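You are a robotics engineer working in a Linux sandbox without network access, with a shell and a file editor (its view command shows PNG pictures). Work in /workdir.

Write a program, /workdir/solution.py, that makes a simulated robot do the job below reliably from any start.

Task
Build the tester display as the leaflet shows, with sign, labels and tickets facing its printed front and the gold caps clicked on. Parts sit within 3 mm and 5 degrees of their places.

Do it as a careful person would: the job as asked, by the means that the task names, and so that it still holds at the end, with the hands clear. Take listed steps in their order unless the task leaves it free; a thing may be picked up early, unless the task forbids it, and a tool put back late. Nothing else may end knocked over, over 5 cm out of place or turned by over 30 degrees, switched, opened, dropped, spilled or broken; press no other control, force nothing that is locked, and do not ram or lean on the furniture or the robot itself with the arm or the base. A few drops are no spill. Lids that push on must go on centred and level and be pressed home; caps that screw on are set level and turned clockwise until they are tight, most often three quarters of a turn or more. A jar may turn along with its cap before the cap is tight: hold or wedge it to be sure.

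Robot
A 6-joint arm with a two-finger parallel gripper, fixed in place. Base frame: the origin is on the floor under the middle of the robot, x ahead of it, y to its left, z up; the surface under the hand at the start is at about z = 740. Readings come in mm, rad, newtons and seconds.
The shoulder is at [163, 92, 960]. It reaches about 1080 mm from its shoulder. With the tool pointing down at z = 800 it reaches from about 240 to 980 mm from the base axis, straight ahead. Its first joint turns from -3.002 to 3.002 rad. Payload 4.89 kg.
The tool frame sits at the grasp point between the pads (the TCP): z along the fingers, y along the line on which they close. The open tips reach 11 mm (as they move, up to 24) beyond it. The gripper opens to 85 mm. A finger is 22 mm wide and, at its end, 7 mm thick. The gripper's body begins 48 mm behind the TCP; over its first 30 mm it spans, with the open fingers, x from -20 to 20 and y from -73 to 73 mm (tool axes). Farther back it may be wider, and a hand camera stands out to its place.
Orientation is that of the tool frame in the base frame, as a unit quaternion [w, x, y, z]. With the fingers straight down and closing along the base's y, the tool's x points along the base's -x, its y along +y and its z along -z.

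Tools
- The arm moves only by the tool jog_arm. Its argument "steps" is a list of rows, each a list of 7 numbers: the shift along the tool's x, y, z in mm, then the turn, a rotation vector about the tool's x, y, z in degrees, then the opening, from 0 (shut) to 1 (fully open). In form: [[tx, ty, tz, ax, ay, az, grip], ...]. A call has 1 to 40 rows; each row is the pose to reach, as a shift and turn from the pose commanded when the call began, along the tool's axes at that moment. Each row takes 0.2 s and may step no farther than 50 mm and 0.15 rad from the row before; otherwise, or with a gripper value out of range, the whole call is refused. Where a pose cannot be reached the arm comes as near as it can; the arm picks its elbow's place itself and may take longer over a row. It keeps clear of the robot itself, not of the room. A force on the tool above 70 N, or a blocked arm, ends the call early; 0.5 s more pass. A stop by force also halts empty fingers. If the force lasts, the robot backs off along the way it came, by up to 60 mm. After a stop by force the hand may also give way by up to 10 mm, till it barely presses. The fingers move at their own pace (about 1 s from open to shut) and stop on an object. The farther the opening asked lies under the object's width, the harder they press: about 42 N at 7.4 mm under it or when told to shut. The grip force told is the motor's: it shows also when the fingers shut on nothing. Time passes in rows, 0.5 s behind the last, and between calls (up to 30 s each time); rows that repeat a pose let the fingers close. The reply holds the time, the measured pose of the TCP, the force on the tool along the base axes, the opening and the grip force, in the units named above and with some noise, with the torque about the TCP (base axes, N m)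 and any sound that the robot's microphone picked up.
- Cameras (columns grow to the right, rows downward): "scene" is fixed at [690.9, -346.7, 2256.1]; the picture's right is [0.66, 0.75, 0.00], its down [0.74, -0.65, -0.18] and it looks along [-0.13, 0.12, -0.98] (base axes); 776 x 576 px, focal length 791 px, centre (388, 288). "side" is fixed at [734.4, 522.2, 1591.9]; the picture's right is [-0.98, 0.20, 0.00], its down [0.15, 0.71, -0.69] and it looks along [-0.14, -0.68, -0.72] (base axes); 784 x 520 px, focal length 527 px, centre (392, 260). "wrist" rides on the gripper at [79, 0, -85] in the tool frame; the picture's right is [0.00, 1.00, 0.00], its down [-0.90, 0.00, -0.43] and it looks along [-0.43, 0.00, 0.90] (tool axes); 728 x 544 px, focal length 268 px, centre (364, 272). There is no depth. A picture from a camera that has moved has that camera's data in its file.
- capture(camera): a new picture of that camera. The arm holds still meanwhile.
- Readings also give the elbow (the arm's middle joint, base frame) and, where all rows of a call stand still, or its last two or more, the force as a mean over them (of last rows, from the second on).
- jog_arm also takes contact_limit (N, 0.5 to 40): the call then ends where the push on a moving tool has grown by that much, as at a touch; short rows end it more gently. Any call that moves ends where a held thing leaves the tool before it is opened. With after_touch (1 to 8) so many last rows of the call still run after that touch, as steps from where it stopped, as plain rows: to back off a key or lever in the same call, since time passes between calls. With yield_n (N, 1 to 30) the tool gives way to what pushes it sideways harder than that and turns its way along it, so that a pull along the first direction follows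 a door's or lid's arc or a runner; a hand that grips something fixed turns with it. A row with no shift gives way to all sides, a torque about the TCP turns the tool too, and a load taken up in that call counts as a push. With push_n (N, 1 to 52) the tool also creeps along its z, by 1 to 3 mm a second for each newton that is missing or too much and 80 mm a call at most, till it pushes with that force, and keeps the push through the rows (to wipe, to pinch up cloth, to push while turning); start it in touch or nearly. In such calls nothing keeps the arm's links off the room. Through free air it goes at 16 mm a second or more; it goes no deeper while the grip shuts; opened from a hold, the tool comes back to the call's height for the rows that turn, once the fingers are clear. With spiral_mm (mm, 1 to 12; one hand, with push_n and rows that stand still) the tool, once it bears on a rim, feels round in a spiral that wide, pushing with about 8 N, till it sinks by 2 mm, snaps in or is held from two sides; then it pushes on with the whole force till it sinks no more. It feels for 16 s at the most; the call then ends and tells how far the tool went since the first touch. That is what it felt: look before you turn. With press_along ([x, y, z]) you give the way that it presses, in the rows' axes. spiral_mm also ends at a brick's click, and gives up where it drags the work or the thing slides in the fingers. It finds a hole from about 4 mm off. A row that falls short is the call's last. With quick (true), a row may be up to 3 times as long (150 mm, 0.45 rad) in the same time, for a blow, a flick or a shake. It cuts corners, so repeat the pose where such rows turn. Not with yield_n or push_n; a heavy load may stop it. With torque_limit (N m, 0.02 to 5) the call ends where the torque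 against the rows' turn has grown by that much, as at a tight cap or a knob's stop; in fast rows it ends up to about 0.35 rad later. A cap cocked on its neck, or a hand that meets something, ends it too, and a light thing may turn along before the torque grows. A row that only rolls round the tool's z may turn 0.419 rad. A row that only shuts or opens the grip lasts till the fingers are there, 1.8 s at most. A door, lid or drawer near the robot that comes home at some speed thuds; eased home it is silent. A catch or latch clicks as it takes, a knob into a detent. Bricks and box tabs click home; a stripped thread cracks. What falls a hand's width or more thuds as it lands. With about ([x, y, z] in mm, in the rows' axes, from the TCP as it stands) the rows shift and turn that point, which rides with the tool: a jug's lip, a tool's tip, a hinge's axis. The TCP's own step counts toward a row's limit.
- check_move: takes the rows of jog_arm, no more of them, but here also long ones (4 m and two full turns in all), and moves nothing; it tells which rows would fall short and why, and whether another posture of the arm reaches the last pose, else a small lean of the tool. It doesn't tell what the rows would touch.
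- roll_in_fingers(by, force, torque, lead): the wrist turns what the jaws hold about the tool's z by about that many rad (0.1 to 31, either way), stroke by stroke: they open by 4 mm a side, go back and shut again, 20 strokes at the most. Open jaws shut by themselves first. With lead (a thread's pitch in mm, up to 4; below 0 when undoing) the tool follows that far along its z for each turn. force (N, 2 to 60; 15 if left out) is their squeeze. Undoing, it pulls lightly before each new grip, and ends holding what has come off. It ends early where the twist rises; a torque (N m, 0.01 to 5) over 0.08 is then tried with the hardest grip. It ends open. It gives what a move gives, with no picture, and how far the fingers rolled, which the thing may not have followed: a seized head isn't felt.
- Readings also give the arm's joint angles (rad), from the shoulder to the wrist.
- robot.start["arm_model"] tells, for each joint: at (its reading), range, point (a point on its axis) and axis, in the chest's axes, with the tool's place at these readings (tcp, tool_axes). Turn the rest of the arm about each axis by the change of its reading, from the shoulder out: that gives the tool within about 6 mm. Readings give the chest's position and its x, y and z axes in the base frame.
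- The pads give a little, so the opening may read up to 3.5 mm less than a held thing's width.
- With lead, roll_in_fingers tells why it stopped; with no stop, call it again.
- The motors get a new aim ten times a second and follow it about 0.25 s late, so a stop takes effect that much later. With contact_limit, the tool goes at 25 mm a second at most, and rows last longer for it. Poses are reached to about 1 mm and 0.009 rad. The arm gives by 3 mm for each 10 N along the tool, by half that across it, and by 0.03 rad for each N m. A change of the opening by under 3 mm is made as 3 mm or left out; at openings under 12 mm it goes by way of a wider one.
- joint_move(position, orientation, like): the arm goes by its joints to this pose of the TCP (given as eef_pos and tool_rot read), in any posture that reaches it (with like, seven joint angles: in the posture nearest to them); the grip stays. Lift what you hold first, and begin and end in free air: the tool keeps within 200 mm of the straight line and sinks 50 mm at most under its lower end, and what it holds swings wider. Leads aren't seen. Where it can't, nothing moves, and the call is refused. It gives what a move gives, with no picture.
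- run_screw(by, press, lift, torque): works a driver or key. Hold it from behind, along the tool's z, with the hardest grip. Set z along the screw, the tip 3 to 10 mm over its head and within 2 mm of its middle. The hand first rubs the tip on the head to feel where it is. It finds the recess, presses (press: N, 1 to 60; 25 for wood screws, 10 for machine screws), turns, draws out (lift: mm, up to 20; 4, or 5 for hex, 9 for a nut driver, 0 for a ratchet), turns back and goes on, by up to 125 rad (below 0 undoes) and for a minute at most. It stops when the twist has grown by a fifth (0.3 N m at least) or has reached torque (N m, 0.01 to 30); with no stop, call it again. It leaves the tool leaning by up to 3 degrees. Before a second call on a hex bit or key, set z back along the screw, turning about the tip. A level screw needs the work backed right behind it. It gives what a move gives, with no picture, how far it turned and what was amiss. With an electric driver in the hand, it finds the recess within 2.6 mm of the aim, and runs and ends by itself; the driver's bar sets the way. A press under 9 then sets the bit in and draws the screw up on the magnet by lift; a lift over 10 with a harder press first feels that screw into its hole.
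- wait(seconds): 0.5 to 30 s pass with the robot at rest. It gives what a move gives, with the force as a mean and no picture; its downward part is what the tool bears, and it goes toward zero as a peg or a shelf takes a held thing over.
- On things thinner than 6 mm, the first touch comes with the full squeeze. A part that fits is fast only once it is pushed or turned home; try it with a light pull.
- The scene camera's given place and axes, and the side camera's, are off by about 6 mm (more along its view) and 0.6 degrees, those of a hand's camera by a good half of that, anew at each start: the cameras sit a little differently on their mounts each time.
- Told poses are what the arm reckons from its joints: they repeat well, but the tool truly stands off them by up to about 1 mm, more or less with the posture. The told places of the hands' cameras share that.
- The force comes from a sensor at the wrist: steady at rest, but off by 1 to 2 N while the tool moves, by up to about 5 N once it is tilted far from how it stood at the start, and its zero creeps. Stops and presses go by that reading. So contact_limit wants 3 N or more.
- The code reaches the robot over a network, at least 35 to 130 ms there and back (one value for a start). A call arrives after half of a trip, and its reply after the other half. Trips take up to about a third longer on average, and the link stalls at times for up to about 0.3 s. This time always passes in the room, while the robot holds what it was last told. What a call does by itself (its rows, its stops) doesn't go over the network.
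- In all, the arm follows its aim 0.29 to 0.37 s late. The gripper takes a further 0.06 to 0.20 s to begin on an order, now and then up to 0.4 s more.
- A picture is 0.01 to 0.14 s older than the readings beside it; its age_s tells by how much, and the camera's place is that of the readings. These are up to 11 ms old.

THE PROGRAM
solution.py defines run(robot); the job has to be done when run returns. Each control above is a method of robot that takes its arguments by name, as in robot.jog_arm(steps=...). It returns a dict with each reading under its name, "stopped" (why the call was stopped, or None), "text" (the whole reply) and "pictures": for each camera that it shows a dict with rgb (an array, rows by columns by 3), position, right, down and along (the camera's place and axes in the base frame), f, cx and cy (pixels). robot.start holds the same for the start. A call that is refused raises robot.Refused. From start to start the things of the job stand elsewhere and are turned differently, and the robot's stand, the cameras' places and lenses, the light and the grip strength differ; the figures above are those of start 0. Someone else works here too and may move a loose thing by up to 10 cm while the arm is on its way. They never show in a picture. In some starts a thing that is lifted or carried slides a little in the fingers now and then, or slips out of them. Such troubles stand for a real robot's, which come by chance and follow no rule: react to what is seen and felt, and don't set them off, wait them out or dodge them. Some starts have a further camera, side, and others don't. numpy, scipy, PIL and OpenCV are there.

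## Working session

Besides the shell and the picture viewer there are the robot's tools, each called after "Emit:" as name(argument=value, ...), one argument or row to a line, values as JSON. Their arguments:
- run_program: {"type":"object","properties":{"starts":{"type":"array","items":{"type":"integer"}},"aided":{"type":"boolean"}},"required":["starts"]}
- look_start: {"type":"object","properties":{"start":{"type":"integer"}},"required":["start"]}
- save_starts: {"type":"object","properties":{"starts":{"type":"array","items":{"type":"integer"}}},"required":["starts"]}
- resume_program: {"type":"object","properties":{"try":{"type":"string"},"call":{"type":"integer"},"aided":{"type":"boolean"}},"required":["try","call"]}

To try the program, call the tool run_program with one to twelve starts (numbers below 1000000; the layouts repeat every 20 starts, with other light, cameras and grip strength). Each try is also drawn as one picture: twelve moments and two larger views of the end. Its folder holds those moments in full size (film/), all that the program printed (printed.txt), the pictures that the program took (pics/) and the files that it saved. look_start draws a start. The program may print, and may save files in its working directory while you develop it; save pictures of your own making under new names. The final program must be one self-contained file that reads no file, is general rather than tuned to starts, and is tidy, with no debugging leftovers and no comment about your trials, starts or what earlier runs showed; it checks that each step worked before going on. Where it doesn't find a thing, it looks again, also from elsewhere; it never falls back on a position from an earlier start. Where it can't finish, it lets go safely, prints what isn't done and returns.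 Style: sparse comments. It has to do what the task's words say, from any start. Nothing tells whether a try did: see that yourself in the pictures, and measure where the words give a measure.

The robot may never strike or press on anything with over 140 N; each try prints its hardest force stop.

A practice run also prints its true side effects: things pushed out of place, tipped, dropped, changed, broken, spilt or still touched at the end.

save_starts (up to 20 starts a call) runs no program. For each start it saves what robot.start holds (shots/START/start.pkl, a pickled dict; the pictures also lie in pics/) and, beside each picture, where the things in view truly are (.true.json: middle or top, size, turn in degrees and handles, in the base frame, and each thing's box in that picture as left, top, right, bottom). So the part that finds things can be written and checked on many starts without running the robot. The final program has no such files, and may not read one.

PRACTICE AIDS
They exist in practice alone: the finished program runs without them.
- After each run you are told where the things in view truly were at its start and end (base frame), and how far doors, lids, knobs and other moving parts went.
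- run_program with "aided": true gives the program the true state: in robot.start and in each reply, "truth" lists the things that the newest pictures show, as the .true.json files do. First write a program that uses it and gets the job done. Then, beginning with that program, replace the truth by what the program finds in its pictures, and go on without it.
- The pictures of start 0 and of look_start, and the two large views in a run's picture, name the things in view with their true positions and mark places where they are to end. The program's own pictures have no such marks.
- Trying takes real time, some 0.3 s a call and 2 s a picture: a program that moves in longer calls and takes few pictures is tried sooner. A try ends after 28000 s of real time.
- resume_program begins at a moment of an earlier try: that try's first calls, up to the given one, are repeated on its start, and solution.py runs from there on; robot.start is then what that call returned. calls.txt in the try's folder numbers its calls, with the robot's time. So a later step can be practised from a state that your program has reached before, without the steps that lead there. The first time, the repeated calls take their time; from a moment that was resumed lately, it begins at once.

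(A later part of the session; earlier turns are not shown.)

Emit:
run_program(
  starts=[504,511,512,513,514,515,516,517,518,526,528,529],
  aided=true,
)

```text
start 504: the program ran to its end; ended at 902 s after 335 calls; force stops 0; side effects: none; picture: runs/057_start504/film.png
truly, at the start (base frame, mm): shelf support middle [892.0, -34.0, 796.0], turned -135.0 degrees; grooved post middle [960.0, -101.0, 862.0], turned -135.0 degrees; shelf support middle [850.0, -76.0, 796.0], turned -135.0 degrees; grooved post middle [917.0, -144.0, 862.0], turned -135.0 degrees; display shelf middle [622.0, -285.0, 758.0], turned -129.0 degrees; header sign middle [979.0, -255.0, 797.0], turned -135.0 degrees; pink tester middle [525.0, -699.0, 793.0], turned -127.0 degrees; teal tester middle [600.0, -607.0, 793.0], turned -101.0 degrees; orange tester middle [479.0, -745.0, 793.0], turned -120.0 degrees; purple tester middle [571.0, -653.0, 793.0], turned -141.0 degrees; green cream pot middle [433.0, -656.0, 767.0], turned -128.0 degrees; green name ticket middle [373.0, -504.0, 767.0], turned -135.0 degrees; blue cream pot middle [665.0, -651.0, 763.0], turned -78.0 degrees; blue name ticket middle [320.0, -557.0, 767.0], turned -135.0 degrees; brown cream pot middle [489.0, -600.0, 767.0], turned -129.0 degrees; brown name ticket middle [426.0, -451.0, 767.0], turned -135.0 degrees
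truly, at the end (base frame, mm): shelf support middle [892.0, -34.0, 796.0], turned -135.0 degrees; grooved post middle [850.0, -397.0, 866.0], turned -135.0 degrees; shelf support middle [850.0, -76.0, 796.0], turned -135.0 degrees; grooved post middle [698.0, -549.0, 866.0], turned 45.0 degrees; display shelf middle [622.0, -285.0, 758.0], turned -129.0 degrees; header sign middle [773.0, -473.0, 951.0], turned -135.0 degrees; pink tester middle [525.0, -699.0, 793.0], turned -127.0 degrees; teal tester middle [600.0, -607.0, 793.0], turned -101.0 degrees; orange tester middle [479.0, -745.0, 793.0], turned -120.0 degrees; purple tester middle [571.0, -653.0, 793.0], turned -141.0 degrees; green cream pot middle [433.0, -656.0, 767.0], turned -128.0 degrees; green name ticket middle [373.0, -504.0, 767.0], turned -135.0 degrees; blue cream pot middle [665.0, -651.0, 763.0], turned -78.0 degrees; blue name ticket middle [320.0, -557.0, 767.0], turned -135.0 degrees; brown cream pot middle [489.0, -600.0, 767.0], turned -129.0 degrees; brown name ticket middle [426.0, -451.0, 767.0], turned -135.0 degrees
Not done: the left cap is not in its place; the right cap is not in its place; the left support is not in its place; the right support is not in its place; the shelf is not in its place; the pink test

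start 511: the program ran to its end; ended at 1442 s after 422 calls; force stops 0; side effects: none; picture: runs/057_start511/film.png
truly, at the start (base frame, mm): shelf support middle [786.0, 72.0, 796.0], turned -135.0 degrees; grooved post middle [853.0, 5.0, 862.0], turned -135.0 degrees; shelf support middle [744.0, 30.0, 796.0], turned -135.0 degrees; grooved post middle [811.0, -37.0, 862.0], turned -135.0 degrees; display shelf middle [520.0, -173.0, 758.0], turned 47.0 degrees; header sign middle [873.0, -149.0, 797.0], turned -135.0 degrees; pink tester middle [419.0, -593.0, 793.0], turned -127.0 degrees; teal tester middle [511.0, -501.0, 793.0], turned -147.0 degrees; orange tester middle [373.0, -639.0, 793.0], turned -120.0 degrees; purple tester middle [478.0, -542.0, 793.0], turned 120.0 degrees; green cream pot middle [354.0, -572.0, 767.0], turned -10.0 degrees; green name ticket middle [267.0, -398.0, 767.0], turned -135.0 degrees; blue cream pot middle [436.0, -441.0, 767.0], turned -131.0 degrees; blue name ticket middle [214.0, -451.0, 767.0], turned -135.0 degrees; brown cream pot middle [264.0, -476.0, 767.0], turned 35.0 degrees; brown name ticket middle [320.0, -345.0, 767.0], turned -135.0 degrees
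truly, at the end (base frame, mm): shelf support middle [786.0, 72.0, 796.0], turned -135.0 degrees; grooved post middle [592.0, -443.0, 866.0], turned 45.0 degrees; shelf support middle [744.0, 30.0, 796.0], turned -135.0 degrees; grooved post middle [744.0, -291.0, 866.0], turned -135.0 degrees; display shelf middle [520.0, -173.0, 758.0], turned 47.0 degrees; header sign middle [970.0, -199.0, 741.0], turned -131.0 degrees; pink tester middle [419.0, -593.0, 793.0], turned -127.0 degrees; teal tester middle [511.0, -501.0, 793.0], turned -147.0 degrees; orange tester middle [373.0, -639.0, 793.0], turned -120.0 degrees; purple tester middle [478.0, -542.0, 793.0], turned 120.0 degrees; green cream pot middle [354.0, -572.0, 767.0], turned -10.0 degrees; green name ticket middle [267.0, -398.0, 767.0], turned -135.0 degrees; blue cream pot middle [436.0, -441.0, 767.0], turned -131.0 degrees; blue name ticket middle [214.0, -451.0, 767.0], turned -135.0 degrees; brown cream pot middle [264.0, -476.0, 767.0], turned 35.0 degrees; brown name ticket middle [320.0, -345.0, 767.0], turned -135.0 degrees
Not done: the sign is not in its place; the left cap is not in its place; the right cap is not in its place; the left support is not in its place; the right support is not in its place; the shelf is n
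            ~~~~~~~~~^^
  File "solution.py", line 1376, in look
    view = View(self.robot.capture(camera="wrist")["pictures"]["wrist"])
                ~~~~~~~~~~~~~~~~~~^^^^^^^^^^^^^^^^
  File "solution.py", line 2598, in call
    raise RuntimeError("too many calls")
RuntimeError: too many calls

start 512: the program ran to its end; ended at 480 s after 190 calls; force stops 0; side effects: none; picture: runs/057_start512/film.png
truly, at the start (base frame, mm): shelf support middle [786.0, 1.0, 796.0], turned -135.0 degrees; grooved post middle [853.0, -66.0, 862.0], turned -135.0 degrees; shelf support middle [744.0, -41.0, 796.0], turned -135.0 degrees; grooved post middle [811.0, -108.0, 862.0], turned -135.0 degrees; display shelf middle [481.0, -300.0, 758.0], turned -147.0 degrees; header sign middle [873.0, -219.0, 797.0], turned -135.0 degrees; pink tester middle [419.0, -663.0, 793.0], turned -127.0 degrees; teal tester middle [511.0, -571.0, 793.0], turned -147.0 degrees; orange tester middle [373.0, -709.0, 793.0], turned -120.0 degrees; purple tester middle [465.0, -617.0, 793.0], turned -141.0 degrees; green cream pot middle [349.0, -653.0, 767.0], turned -148.0 degrees; green name ticket middle [267.0, -469.0, 767.0], turned -135.0 degrees; blue cream pot middle [366.0, -448.0, 767.0], turned 127.0 degrees; blue name ticket middle [214.0, -522.0, 767.0], turned -135.0 degrees; brown cream pot middle [312.0, -499.0, 767.0], turned -45.0 degrees; brown name ticket middle [320.0, -416.0, 767.0], turned -135.0 degrees
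truly, at the end (base frame, mm): shelf support middle [786.0, 1.0, 796.0], turned -135.0 degrees; grooved post middle [591.0, -514.0, 866.0], turned 45.0 degrees; shelf support middle [744.0, -41.0, 796.0], turned -135.0 degrees; grooved post middle [743.0, -362.0, 866.0], turned -135.0 degrees; display shelf middle [481.0, -300.0, 758.0], turned -147.0 degrees; header sign middle [667.0, -439.0, 951.0], turned -135.0 degrees; pink tester middle [419.0, -663.0, 793.0], turned -127.0 degrees; teal tester middle [511.0, -571.0, 793.0], turned -147.0 degrees; orange tester middle [373.0, -709.0, 793.0], turned -120.0 degrees; purple tester middle [465.0, -617.0, 793.0], turned -141.0 degrees; green cream pot middle [349.0, -653.0, 767.0], turned -148.0 degrees; green name ticket middle [267.0, -469.0, 767.0], turned -135.0 degrees; blue cream pot middle [366.0, -448.0, 767.0], turned 127.0 degrees; blue name ticket middle [214.0, -522.0, 767.0], turned -135.0 degrees; brown cream pot middle [312.0, -499.0, 767.0], turned -45.0 degrees; brown name ticket middle [320.0, -416.0, 767.0], turned -135.0 degrees
Not done: the left cap is not in its place; the right cap is not in its place; the left support is not in its place; the right support is not in its place; the shelf is not in its place; the pink test

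start 513: the program ran to its end; ended at 718 s after 246 calls; force stops 0; side effects: none; picture: runs/057_start513/film.png
truly, at the start (base frame, mm): shelf support middle [786.0, 72.0, 796.0], turned -135.0 degrees; grooved post middle [853.0, 5.0, 862.0], turned -135.0 degrees; shelf support middle [744.0, 30.0, 796.0], turned -135.0 degrees; grooved post middle [811.0, -37.0, 862.0], turned -135.0 degrees; display shelf middle [513.0, -168.0, 758.0], turned -156.0 degrees; header sign middle [873.0, -149.0, 797.0], turned -135.0 degrees; pink tester middle [414.0, -604.0, 793.0], turned 82.0 degrees; teal tester middle [511.0, -501.0, 793.0], turned -147.0 degrees; orange tester middle [373.0, -639.0, 793.0], turned -120.0 degrees; purple tester middle [465.0, -547.0, 793.0], turned -141.0 degrees; green cream pot middle [354.0, -401.0, 767.0], turned 142.0 degrees; green name ticket middle [267.0, -398.0, 767.0], turned -135.0 degrees; blue cream pot middle [464.0, -651.0, 762.0], turned 15.0 degrees; blue name ticket middle [214.0, -451.0, 767.0], turned -135.0 degrees; brown cream pot middle [311.0, -474.0, 767.0], turned -129.0 degrees; brown name ticket middle [320.0, -345.0, 767.0], turned -135.0 degrees
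truly, at the end (base frame, mm): shelf support middle [786.0, 72.0, 796.0], turned -135.0 degrees; grooved post middle [744.0, -291.0, 866.0], turned -135.0 degrees; shelf support middle [744.0, 30.0, 796.0], turned -135.0 degrees; grooved post middle [591.0, -443.0, 866.0], turned 45.0 degrees; display shelf middle [513.0, -168.0, 758.0], turned -156.0 degrees; header sign middle [667.0, -368.0, 951.0], turned -135.0 degrees; pink tester middle [414.0, -604.0, 793.0], turned 82.0 degrees; teal tester middle [511.0, -501.0, 793.0], turned -147.0 degrees; orange tester middle [373.0, -639.0, 793.0], turned -120.0 degrees; purple tester middle [465.0, -547.0, 793.0], turned -141.0 degrees; green cream pot middle [354.0, -401.0, 767.0], turned 142.0 degrees; green name ticket middle [267.0, -398.0, 767.0], turned -135.0 degrees; blue cream pot middle [464.0, -651.0, 761.0], turned 15.0 degrees; blue name ticket middle [214.0, -451.0, 767.0], turned -135.0 degrees; brown cream pot middle [311.0, -474.0, 767.0], turned -129.0 degrees; brown name ticket middle [320.0, -345.0, 767.0], turned -135.0 degrees
Not done: the left cap is not in its place; the right cap is not in its place; the left support is not in its place; the right support is not in its place; the shelf is not in its place; the pink test

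start 514: the program ran to its end; ended at 548 s after 214 calls; force stops 0; side effects: none; picture: runs/057_start514/film.png
truly, at the start (base frame, mm): shelf support middle [892.0, 107.0, 796.0], turned -135.0 degrees; grooved post middle [960.0, 40.0, 862.0], turned -135.0 degrees; shelf support middle [850.0, 65.0, 796.0], turned -135.0 degrees; grooved post middle [917.0, -2.0, 862.0], turned -135.0 degrees; display shelf middle [602.0, -161.0, 758.0], turned -134.0 degrees; header sign middle [979.0, -114.0, 797.0], turned -135.0 degrees; pink tester middle [508.0, -561.0, 793.0], turned 125.0 degrees; teal tester middle [616.0, -465.0, 793.0], turned -147.0 degrees; orange tester middle [479.0, -603.0, 793.0], turned -120.0 degrees; purple tester middle [571.0, -511.0, 793.0], turned -141.0 degrees; green cream pot middle [371.0, -418.0, 767.0], turned 135.0 degrees; green name ticket middle [373.0, -363.0, 767.0], turned -135.0 degrees; blue cream pot middle [542.0, -405.0, 767.0], turned -131.0 degrees; blue name ticket middle [320.0, -416.0, 767.0], turned -135.0 degrees; brown cream pot middle [507.0, -470.0, 767.0], turned 44.0 degrees; brown name ticket middle [426.0, -310.0, 767.0], turned -135.0 degrees
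truly, at the end (base frame, mm): shelf support middle [892.0, 107.0, 796.0], turned -135.0 degrees; grooved post middle [849.0, -257.0, 866.0], turned -135.0 degrees; shelf support middle [850.0, 65.0, 796.0], turned -135.0 degrees; grooved post middle [697.0, -409.0, 866.0], turned 45.0 degrees; display shelf middle [602.0, -161.0, 758.0], turned -134.0 degrees; header sign middle [773.0, -332.0, 951.0], turned -135.0 degrees; pink tester middle [508.0, -561.0, 793.0], turned 125.0 degrees; teal tester middle [616.0, -465.0, 793.0], turned -147.0 degrees; orange tester middle [479.0, -603.0, 793.0], turned -120.0 degrees; purple tester middle [571.0, -511.0, 793.0], turned -141.0 degrees; green cream pot middle [371.0, -418.0, 767.0], turned 135.0 degrees; green name ticket middle [373.0, -363.0, 767.0], turned -135.0 degrees; blue cream pot middle [542.0, -405.0, 767.0], turned -131.0 degrees; blue name ticket middle [320.0, -416.0, 767.0], turned -135.0 degrees; brown cream pot middle [507.0, -470.0, 767.0], turned 44.0 degrees; brown name ticket middle [426.0, -310.0, 767.0], turned -135.0 degrees
Not done: the left cap is not in its place; the right cap is not in its place; the left support is not in its place; the right support is not in its place; the shelf is not in its place; the pink test

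start 515: the program ran to its end; ended at 512 s after 203 calls; force stops 0; side effects: none; picture: runs/057_start515/film.png
truly, at the start (base frame, mm): shelf support middle [786.0, 72.0, 796.0], turned -135.0 degrees; grooved post middle [853.0, 5.0, 862.0], turned -135.0 degrees; shelf support middle [744.0, 30.0, 796.0], turned -135.0 degrees; grooved post middle [811.0, -38.0, 862.0], turned -135.0 degrees; display shelf middle [496.0, -197.0, 758.0], turned -134.0 degrees; header sign middle [873.0, -149.0, 797.0], turned -135.0 degrees; pink tester middle [418.0, -593.0, 793.0], turned -127.0 degrees; teal tester middle [519.0, -511.0, 793.0], turned 146.0 degrees; orange tester middle [375.0, -658.0, 793.0], turned -170.0 degrees; purple tester middle [464.0, -547.0, 793.0], turned -141.0 degrees; green cream pot middle [279.0, -450.0, 767.0], turned 29.0 degrees; green name ticket middle [266.0, -398.0, 767.0], turned -135.0 degrees; blue cream pot middle [473.0, -640.0, 762.0], turned -43.0 degrees; blue name ticket middle [213.0, -451.0, 767.0], turned -135.0 degrees; brown cream pot middle [406.0, -513.0, 767.0], turned 176.0 degrees; brown name ticket middle [320.0, -345.0, 767.0], turned -135.0 degrees
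truly, at the end (base frame, mm): shelf support middle [786.0, 72.0, 796.0], turned -135.0 degrees; grooved post middle [591.0, -443.0, 866.0], turned 45.0 degrees; shelf support middle [744.0, 30.0, 796.0], turned -135.0 degrees; grooved post middle [743.0, -292.0, 866.0], turned -135.0 degrees; display shelf middle [496.0, -197.0, 758.0], turned -134.0 degrees; header sign middle [667.0, -368.0, 951.0], turned -135.0 degrees; pink tester middle [418.0, -593.0, 793.0], turned -127.0 degrees; teal tester middle [519.0, -511.0, 793.0], turned 146.0 degrees; orange tester middle [375.0, -658.0, 793.0], turned -170.0 degrees; purple tester middle [464.0, -547.0, 793.0], turned -141.0 degrees; green cream pot middle [279.0, -450.0, 767.0], turned 29.0 degrees; green name ticket middle [266.0, -398.0, 767.0], turned -135.0 degrees; blue cream pot middle [473.0, -640.0, 762.0], turned -43.0 degrees; blue name ticket middle [213.0, -451.0, 767.0], turned -135.0 degrees; brown cream pot middle [406.0, -513.0, 767.0], turned 176.0 degrees; brown name ticket middle [320.0, -345.0, 767.0], turned -135.0 degrees
Not done: the left cap is not in its place; the right cap is not in its place; the left support is not in its place; the right support is not in its place; the shelf is not in its place; the pink test

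start 516: the program ran to its end; ended at 544 s after 136 calls; force stops 0; side effects: none; picture: runs/057_start516/film.png
truly, at the start (base frame, mm): shelf support middle [822.0, 178.0, 796.0], turned -135.0 degrees; grooved post middle [889.0, 111.0, 862.0], turned -135.0 degrees; shelf support middle [779.0, 136.0, 796.0], turned -135.0 degrees; grooved post middle [846.0, 69.0, 862.0], turned -135.0 degrees; display shelf middle [532.0, -91.0, 758.0], turned -134.0 degrees; header sign middle [908.0, -43.0, 797.0], turned -135.0 degrees; pink tester middle [442.0, -480.0, 793.0], turned 21.0 degrees; teal tester middle [546.0, -395.0, 793.0], turned -147.0 degrees; orange tester middle [408.0, -532.0, 793.0], turned -120.0 degrees; purple tester middle [500.0, -441.0, 793.0], turned -141.0 degrees; green cream pot middle [362.0, -444.0, 767.0], turned -128.0 degrees; green name ticket middle [302.0, -292.0, 767.0], turned -135.0 degrees; blue cream pot middle [450.0, -589.0, 762.0], turned -132.0 degrees; blue name ticket middle [249.0, -345.0, 767.0], turned -135.0 degrees; brown cream pot middle [456.0, -367.0, 767.0], turned 64.0 degrees; brown name ticket middle [355.0, -239.0, 767.0], turned -135.0 degrees
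truly, at the end (base frame, mm): shelf support middle [822.0, 178.0, 796.0], turned -135.0 degrees; grooved post middle [779.0, -186.0, 866.0], turned -135.0 degrees; shelf support middle [779.0, 136.0, 796.0], turned -135.0 degrees; grooved post middle [627.0, -338.0, 866.0], turned 45.0 degrees; display shelf middle [532.0, -91.0, 758.0], turned -134.0 degrees; header sign middle [814.0, -95.0, 773.0], turned -149.0 degrees; pink tester middle [442.0, -480.0, 793.0], turned 21.0 degrees; teal tester middle [546.0, -395.0, 793.0], turned -147.0 degrees; orange tester middle [408.0, -532.0, 793.0], turned -120.0 degrees; purple tester middle [500.0, -441.0, 793.0], turned -141.0 degrees; green cream pot middle [362.0, -444.0, 767.0], turned -128.0 degrees; green name ticket middle [302.0, -292.0, 767.0], turned -135.0 degrees; blue cream pot middle [450.0, -589.0, 762.0], turned -132.0 degrees; blue name ticket middle [249.0, -345.0, 767.0], turned -135.0 degrees; brown cream pot middle [456.0, -367.0, 767.0], turned 64.0 degrees; brown name ticket middle [355.0, -239.0, 767.0], turned -135.0 degrees
solution.py:730: RuntimeWarning: All-NaN slice encountered
  plan = np.nan_to_num(plan, nan=float(np.nanmedian(plan)))
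Stopped: the sign can't be put in its place.
Not done: the sign is not in its place; the left cap is not in its place; the right cap is not in its place; the left support is not in its place; the right support is not in its place; the shelf is n

start 517: the program ran to its end; ended at 404 s after 171 calls; force stops 0; side effects: none; picture: runs/057_start517/film.png
truly, at the start (base frame, mm): shelf support middle [822.0, 107.0, 796.0], turned -135.0 degrees; grooved post middle [889.0, 40.0, 862.0], turned -135.0 degrees; shelf support middle [779.0, 65.0, 796.0], turned -135.0 degrees; grooved post middle [846.0, -2.0, 862.0], turned -135.0 degrees; display shelf middle [532.0, -161.0, 758.0], turned -133.0 degrees; header sign middle [908.0, -113.0, 797.0], turned -135.0 degrees; pink tester middle [463.0, -572.0, 793.0], turned -109.0 degrees; teal tester middle [546.0, -465.0, 793.0], turned -147.0 degrees; orange tester middle [408.0, -603.0, 793.0], turned -120.0 degrees; purple tester middle [500.0, -511.0, 793.0], turned -141.0 degrees; green cream pot middle [338.0, -478.0, 767.0], turned 5.0 degrees; green name ticket middle [302.0, -363.0, 767.0], turned -135.0 degrees; blue cream pot middle [464.0, -386.0, 767.0], turned -57.0 degrees; blue name ticket middle [249.0, -416.0, 767.0], turned -135.0 degrees; brown cream pot middle [429.0, -489.0, 767.0], turned -15.0 degrees; brown name ticket middle [355.0, -310.0, 767.0], turned -135.0 degrees
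truly, at the end (base frame, mm): shelf support middle [822.0, 107.0, 796.0], turned -135.0 degrees; grooved post middle [626.0, -408.0, 866.0], turned 45.0 degrees; shelf support middle [779.0, 65.0, 796.0], turned -135.0 degrees; grooved post middle [779.0, -256.0, 866.0], turned -135.0 degrees; display shelf middle [532.0, -161.0, 758.0], turned -134.0 degrees; header sign middle [703.0, -331.0, 951.0], turned -135.0 degrees; pink tester middle [463.0, -572.0, 793.0], turned -109.0 degrees; teal tester middle [546.0, -465.0, 793.0], turned -147.0 degrees; orange tester middle [408.0, -603.0, 793.0], turned -120.0 degrees; purple tester middle [500.0, -511.0, 793.0], turned -141.0 degrees; green cream pot middle [338.0, -478.0, 767.0], turned 5.0 degrees; green name ticket middle [302.0, -363.0, 767.0], turned -135.0 degrees; blue cream pot middle [464.0, -386.0, 767.0], turned -57.0 degrees; blue name ticket middle [249.0, -416.0, 767.0], turned -135.0 degrees; brown cream pot middle [429.0, -489.0, 767.0], turned -15.0 degrees; brown name ticket middle [355.0, -310.0, 767.0], turned -135.0 degrees
Not done: the left cap is not in its place; the right cap is not in its place; the left support is not in its place; the right support is not in its place; the shelf is not in its place; the pink test

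start 518: the program ran to its end; ended at 1039 s after 359 calls; force stops 0; side effects: none; picture: runs/057_start518/film.png
truly, at the start (base frame, mm): shelf support middle [892.0, -34.0, 796.0], turned -135.0 degrees; grooved post middle [960.0, -101.0, 862.0], turned -135.0 degrees; shelf support middle [850.0, -77.0, 796.0], turned -135.0 degrees; grooved post middle [917.0, -144.0, 862.0], turned -135.0 degrees; display shelf middle [602.0, -303.0, 758.0], turned -134.0 degrees; header sign middle [979.0, -255.0, 797.0], turned -135.0 degrees; pink tester middle [525.0, -699.0, 793.0], turned -127.0 degrees; teal tester middle [616.0, -607.0, 793.0], turned -147.0 degrees; orange tester middle [479.0, -745.0, 793.0], turned -120.0 degrees; purple tester middle [570.0, -653.0, 793.0], turned -141.0 degrees; green cream pot middle [349.0, -587.0, 767.0], turned -65.0 degrees; green name ticket middle [373.0, -504.0, 767.0], turned -135.0 degrees; blue cream pot middle [565.0, -559.0, 767.0], turned -17.0 degrees; blue name ticket middle [319.0, -557.0, 767.0], turned -135.0 degrees; brown cream pot middle [457.0, -673.0, 767.0], turned -114.0 degrees; brown name ticket middle [426.0, -451.0, 767.0], turned -135.0 degrees
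truly, at the end (base frame, mm): shelf support middle [892.0, -34.0, 796.0], turned -135.0 degrees; grooved post middle [698.0, -550.0, 866.0], turned 45.0 degrees; shelf support middle [850.0, -77.0, 796.0], turned -135.0 degrees; grooved post middle [849.0, -398.0, 866.0], turned -135.0 degrees; display shelf middle [602.0, -303.0, 758.0], turned -134.0 degrees; header sign middle [774.0, -473.0, 951.0], turned -135.0 degrees; pink tester middle [525.0, -699.0, 793.0], turned -127.0 degrees; teal tester middle [616.0, -607.0, 793.0], turned -147.0 degrees; orange tester middle [479.0, -745.0, 793.0], turned -120.0 degrees; purple tester middle [570.0, -653.0, 793.0], turned -141.0 degrees; green cream pot middle [349.0, -587.0, 767.0], turned -65.0 degrees; green name ticket middle [373.0, -504.0, 767.0], turned -135.0 degrees; blue cream pot middle [565.0, -559.0, 767.0], turned -17.0 degrees; blue name ticket middle [320.0, -557.0, 767.0], turned -135.0 degrees; brown cream pot middle [457.0, -673.0, 767.0], turned -114.0 degrees; brown name ticket middle [426.0, -451.0, 767.0], turned -135.0 degrees
Not done: the left cap is not in its place; the right cap is not in its place; the left support is not in its place; the right support is not in its place; the shelf is not in its place; the pink test

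start 526: the program ran to its end; ended at 607 s after 223 calls; force stops 0; side effects: none; picture: runs/057_start526/film.png
truly, at the start (base frame, mm): shelf support middle [963.0, 107.0, 796.0], turned -135.0 degrees; grooved post middle [1030.0, 40.0, 862.0], turned -135.0 degrees; shelf support middle [921.0, 65.0, 796.0], turned -135.0 degrees; grooved post middle [988.0, -2.0, 862.0], turned -135.0 degrees; display shelf middle [673.0, -161.0, 758.0], turned -133.0 degrees; header sign middle [1050.0, -113.0, 797.0], turned -135.0 degrees; pink tester middle [595.0, -557.0, 793.0], turned -127.0 degrees; teal tester middle [710.0, -467.0, 793.0], turned 153.0 degrees; orange tester middle [549.0, -603.0, 793.0], turned -120.0 degrees; purple tester middle [641.0, -511.0, 793.0], turned -141.0 degrees; green cream pot middle [517.0, -535.0, 767.0], turned 131.0 degrees; green name ticket middle [443.0, -363.0, 767.0], turned -135.0 degrees; blue cream pot middle [590.0, -349.0, 767.0], turned 9.0 degrees; blue name ticket middle [390.0, -416.0, 767.0], turned -135.0 degrees; brown cream pot middle [498.0, -438.0, 767.0], turned 47.0 degrees; brown name ticket middle [496.0, -310.0, 767.0], turned -135.0 degrees
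truly, at the end (base frame, mm): shelf support middle [963.0, 107.0, 796.0], turned -135.0 degrees; grooved post middle [768.0, -408.0, 866.0], turned 45.0 degrees; shelf support middle [921.0, 65.0, 796.0], turned -135.0 degrees; grooved post middle [921.0, -255.0, 867.0], turned -135.0 degrees; display shelf middle [673.0, -161.0, 758.0], turned -133.0 degrees; header sign middle [845.0, -330.0, 951.0], turned -135.0 degrees; pink tester middle [595.0, -557.0, 793.0], turned -127.0 degrees; teal tester middle [710.0, -467.0, 793.0], turned 153.0 degrees; orange tester middle [549.0, -603.0, 793.0], turned -120.0 degrees; purple tester middle [641.0, -511.0, 793.0], turned -141.0 degrees; green cream pot middle [517.0, -535.0, 767.0], turned 131.0 degrees; green name ticket middle [443.0, -363.0, 767.0], turned -135.0 degrees; blue cream pot middle [590.0, -349.0, 767.0], turned 9.0 degrees; blue name ticket middle [390.0, -416.0, 767.0], turned -135.0 degrees; brown cream pot middle [498.0, -438.0, 767.0], turned 47.0 degrees; brown name ticket middle [496.0, -310.0, 767.0], turned -135.0 degrees
Not done: the left cap is not in its place; the right cap is not in its place; the left support is not in its place; the right support is not in its place; the shelf is not in its place; the pink test

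start 528: the program ran to its end; ended at 1094 s after 410 calls; force stops 0; side effects: none; picture: runs/057_start528/film.png
truly, at the start (base frame, mm): shelf support middle [963.0, 107.0, 796.0], turned -135.0 degrees; grooved post middle [1030.0, 40.0, 862.0], turned -135.0 degrees; shelf support middle [921.0, 65.0, 796.0], turned -135.0 degrees; grooved post middle [988.0, -2.0, 862.0], turned -135.0 degrees; display shelf middle [661.0, -190.0, 758.0], turned -144.0 degrees; header sign middle [1049.0, -114.0, 797.0], turned -135.0 degrees; pink tester middle [595.0, -557.0, 793.0], turned -127.0 degrees; teal tester middle [687.0, -465.0, 793.0], turned -147.0 degrees; orange tester middle [534.0, -602.0, 793.0], turned -154.0 degrees; purple tester middle [641.0, -511.0, 793.0], turned -141.0 degrees; green cream pot middle [470.0, -424.0, 767.0], turned -124.0 degrees; green name ticket middle [443.0, -363.0, 767.0], turned -135.0 degrees; blue cream pot middle [410.0, -478.0, 767.0], turned -104.0 degrees; blue name ticket middle [390.0, -416.0, 767.0], turned -135.0 degrees; brown cream pot middle [579.0, -421.0, 767.0], turned -33.0 degrees; brown name ticket middle [496.0, -310.0, 767.0], turned -135.0 degrees
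truly, at the end (base frame, mm): shelf support middle [963.0, 107.0, 796.0], turned -135.0 degrees; grooved post middle [769.0, -408.0, 866.0], turned 45.0 degrees; shelf support middle [921.0, 65.0, 796.0], turned -135.0 degrees; grooved post middle [920.0, -256.0, 866.0], turned -135.0 degrees; display shelf middle [661.0, -190.0, 758.0], turned -144.0 degrees; header sign middle [845.0, -333.0, 951.0], turned -135.0 degrees; pink tester middle [595.0, -557.0, 793.0], turned -127.0 degrees; teal tester middle [687.0, -465.0, 793.0], turned -147.0 degrees; orange tester middle [534.0, -602.0, 793.0], turned -154.0 degrees; purple tester middle [641.0, -511.0, 793.0], turned -141.0 degrees; green cream pot middle [470.0, -424.0, 767.0], turned -124.0 degrees; green name ticket middle [443.0, -363.0, 767.0], turned -135.0 degrees; blue cream pot middle [410.0, -478.0, 767.0], turned -104.0 degrees; blue name ticket middle [390.0, -416.0, 767.0], turned -135.0 degrees; brown cream pot middle [579.0, -421.0, 767.0], turned -33.0 degrees; brown name ticket middle [496.0, -310.0, 767.0], turned -135.0 degrees
Not done: the left cap is not in its place; the right cap is not in its place; the left support is not in its place; the right support is not in its place; the shelf is not in its place; the pink test

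start 529: the program ran to its end; ended at 706 s after 281 calls; force stops 0; side effects: none; picture: runs/057_start529/film.png
truly, at the start (base frame, mm): shelf support middle [963.0, 107.0, 796.0], turned -135.0 degrees; grooved post middle [1030.0, 40.0, 862.0], turned -135.0 degrees; shelf support middle [921.0, 65.0, 796.0], turned -135.0 degrees; grooved post middle [988.0, -2.0, 862.0], turned -135.0 degrees; display shelf middle [706.0, -152.0, 758.0], turned 53.0 degrees; header sign middle [1050.0, -113.0, 797.0], turned -135.0 degrees; pink tester middle [579.0, -547.0, 793.0], turned 122.0 degrees; teal tester middle [687.0, -465.0, 793.0], turned -147.0 degrees; orange tester middle [549.0, -603.0, 793.0], turned -120.0 degrees; purple tester middle [641.0, -511.0, 793.0], turned -141.0 degrees; green cream pot middle [471.0, -420.0, 767.0], turned 153.0 degrees; green name ticket middle [443.0, -363.0, 767.0], turned -135.0 degrees; blue cream pot middle [600.0, -368.0, 767.0], turned -45.0 degrees; blue name ticket middle [390.0, -416.0, 767.0], turned -135.0 degrees; brown cream pot middle [582.0, -446.0, 767.0], turned 178.0 degrees; brown name ticket middle [496.0, -310.0, 767.0], turned -135.0 degrees
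truly, at the end (base frame, mm): shelf support middle [963.0, 107.0, 796.0], turned -135.0 degrees; grooved post middle [920.0, -256.0, 867.0], turned -135.0 degrees; shelf support middle [921.0, 65.0, 796.0], turned -135.0 degrees; grooved post middle [768.0, -408.0, 866.0], turned 45.0 degrees; display shelf middle [706.0, -152.0, 758.0], turned 53.0 degrees; header sign middle [844.0, -332.0, 951.0], turned -135.0 degrees; pink tester middle [579.0, -547.0, 793.0], turned 122.0 degrees; teal tester middle [687.0, -465.0, 793.0], turned -147.0 degrees; orange tester middle [549.0, -603.0, 793.0], turned -120.0 degrees; purple tester middle [641.0, -511.0, 793.0], turned -141.0 degrees; green cream pot middle [471.0, -420.0, 767.0], turned 153.0 degrees; green name ticket middle [443.0, -363.0, 767.0], turned -135.0 degrees; blue cream pot middle [600.0, -368.0, 767.0], turned -45.0 degrees; blue name ticket middle [390.0, -416.0, 767.0], turned -135.0 degrees; brown cream pot middle [582.0, -446.0, 767.0], turned 178.0 degrees; brown name ticket middle [496.0, -310.0, 767.0], turned -135.0 degrees
Not done: the left cap is not in its place; the right cap is not in its place; the left support is not in its place; the right support is not in its place; the shelf is not in its place; the pink test
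```

```bash
cd /workdir; ls; ls dev; wc -l dev/p*.py solution.py
```

```text
__pycache__
dev
m_scene0.png
m_scene1.png
m_scene2.png
m_scene3.png
m_scene4.png
pics
runs
shots
solution.py
start0
z.png
z1.png
z2.png
z3.png
z4.png
z5.png
__pycache__
ba.py
blob_t.py
blur2.py
blur_t.py
build.sh
burn_t.py
cases.py
clean_v1.py
clean_v2.py
clean_v3.py
crop.py
crops.py
cup2.py
cup_t.py
descents.py
dims.py
drop_t.py
ed.py
ends.py
ev.sh
ev_t.py
exp.sh
final_views.py
find_t.py
grips.py
h.py
hold2_e.py
hold2_t.py
hold_t.py
inject1.py
inject2.py
inject3.py
inject4.py
inject5.py
inject6.py
inject7.py
inject8.py
inject9.py
labels.py
leaf2.py
leaf_t.py
lean_t.py
lids.py
lids2.py
lids3.py
lids4.py
lids5.py
light_t.py
lint.py
log.sh
m2.py
m3.py
m4.py
m5.py
margins.py
marks_t.py
marks_t2.py
mat_t.py
measure.py
mont.py
np_t.py
old
old10
old11
old12
old2
old3
old4
old5
old6
old7
old8
old9
p1.py
p2.py
p3.py
p4.py
p5.py
p6.py
plans.py
rng.sh
search_t.py
self_t.py
sets.json
show.py
slides.py
surv_t.py
t.py
t1.py
t1006.py
t2.py
t283.py
t3.py
t4.py
t5.py
t6.py
t7.py
tail.py
tick.pkl
tick_d.py
tick_m.py
tick_n.py
tick_v.py
tilts.py
x0.pkl
x1.py
x2.py
x3.py
x4.py
   243 dev/p1.py
   239 dev/p2.py
   566 dev/p3.py
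   180 dev/p4.py
   455 dev/p5.py
   828 dev/p6.py
    24 dev/plans.py
  2665 solution.py
  5200 total
```

```bash
cd /workdir; awk '{n=substr($2,2)+0} n>=88' runs/057_start516/dbg.txt | grep ^1 | grep -vE "again|PRINT|hover|blobs|located" | cut -c1-170 | head -40; echo; tail -20 runs/057_start516/printed.txt | cut -c1-200
```

```text
1 #90 t=218 c=73 INJECTED sign [-306.25  131.05  118.6   177.06   -0.32   -0.16]
1 #90 t=218 c=73 TROUBLE a move stopped (injected drop)
1 #117 t=303 c=128 searched sign [-203.55  100.94   23.99] 89.30 0.96
1 #118 t=331 c=128 plan sign width 3 slants 34.43 0.00 yaw 90.00 goal 0 [-6. 52. 26.  0. -0. -0.] 24.23
1 #125 t=347 c=131 gripped 10.30 [2.90 0.00 4.10] [ 0.45  1.11 -1.63 -0.69 -0.08  0.35]
1 #127 t=351 c=131 TROUBLE a move stopped (stopped in row 9: the held thing left the tool; the commanded pose is now the measured one)
1 #130 t=358 c=369 base [ 0.  0. -0. -0. -0. -0.] 0.00
1 #130 t=358 c=369 plate nan [-378.  420.   26.    0.    0.   -0.] 0.00
1 #130 t=358 c=369 plate nan [-399.46  399.64   26.      0.     -0.      3.  ] 0.00
1 #130 t=358 c=369 plate nan [-419.83  378.19   26.      0.      0.      6.  ] 0.00
1 #130 t=358 c=369 plate nan [-439.05  355.7    26.      0.     -0.      9.  ] 0.00
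1 #130 t=358 c=432 plate nan [-378.  420.   26.    0.    0.   -0.] 0.00
1 #130 t=358 c=432 plate nan [-399.46  399.64   26.      0.     -0.      3.  ] 0.00
1 #130 t=358 c=432 plate nan [-419.83  378.19   26.      0.      0.      6.  ] 0.00
1 #130 t=358 c=432 plate nan [-439.05  355.7    26.      0.     -0.      9.  ] 0.00
1 #130 t=358 c=495 TROUBLE the base isn't to be seen
1 #131 t=389 c=714 base [ 0.  0. -0. -0. -0. -0.] 0.00
1 #131 t=389 c=715 plate nan [-378.  420.   26.    0.    0.   -0.] 0.00
1 #131 t=389 c=715 plate nan [-399.46  399.64   26.      0.     -0.      3.  ] 0.00
1 #131 t=389 c=715 plate nan [-419.83  378.19   26.      0.      0.      6.  ] 0.00
1 #131 t=389 c=715 plate nan [-439.05  355.7    26.      0.     -0.      9.  ] 0.00
1 #131 t=389 c=779 plate nan [-378.  420.   26.    0.    0.   -0.] 0.00
1 #131 t=389 c=779 plate nan [-399.46  399.64   26.      0.     -0.      3.  ] 0.00
1 #131 t=389 c=779 plate nan [-419.83  378.19   26.      0.      0.      6.  ] 0.00
1 #131 t=389 c=779 plate nan [-439.05  355.7    26.      0.     -0.      9.  ] 0.00
1 #131 t=389 c=841 TROUBLE the base isn't to be seen
1 #132 t=420 c=1050 base [ 0.  0. -0. -0. -0. -0.] 0.00
1 #132 t=420 c=1051 plate nan [-378.  420.   26.    0.    0.   -0.] 0.00
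1 #132 t=420 c=1051 plate nan [-399.46  399.64   26.      0.     -0.      3.  ] 0.00
1 #132 t=420 c=1051 plate nan [-419.83  378.19   26.      0.      0.      6.  ] 0.00
1 #132 t=420 c=1051 plate nan [-439.05  355.7    26.      0.     -0.      9.  ] 0.00
1 #132 t=420 c=1110 plate nan [-378.  420.   26.    0.    0.   -0.] 0.00
1 #132 t=420 c=1110 plate nan [-399.46  399.64   26.      0.     -0.      3.  ] 0.00
1 #132 t=420 c=1110 plate nan [-419.83  378.19   26.      0.      0.      6.  ] 0.00
1 #132 t=420 c=1110 plate nan [-439.05  355.7    26.      0.     -0.      9.  ] 0.00
1 #132 t=420 c=1168 TROUBLE the base isn't to be seen
1 #133 t=451 c=1368 base [ 0.  0. -0. -0. -0. -0.] 0.00
1 #133 t=451 c=1368 plate nan [-378.  420.   26.    0.    0.   -0.] 0.00
1 #133 t=451 c=1368 plate nan [-399.46  399.64   26.      0.     -0.      3.  ] 0.00
1 #133 t=451 c=1368 plate nan [-419.83  378.19   26.      0.      0.      6.  ] 0.00

solution.py:730: RuntimeWarning: All-NaN slice encountered
  plan = np.nan_to_num(plan, nan=float(np.nanmedian(plan)))
Stopped: the sign can't be put in its place.
Not done: the sign is not in its place; the left cap is not in its place; the right cap is not in its place; the left support is not in its place; the right support is not in its place; the shelf is n
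```

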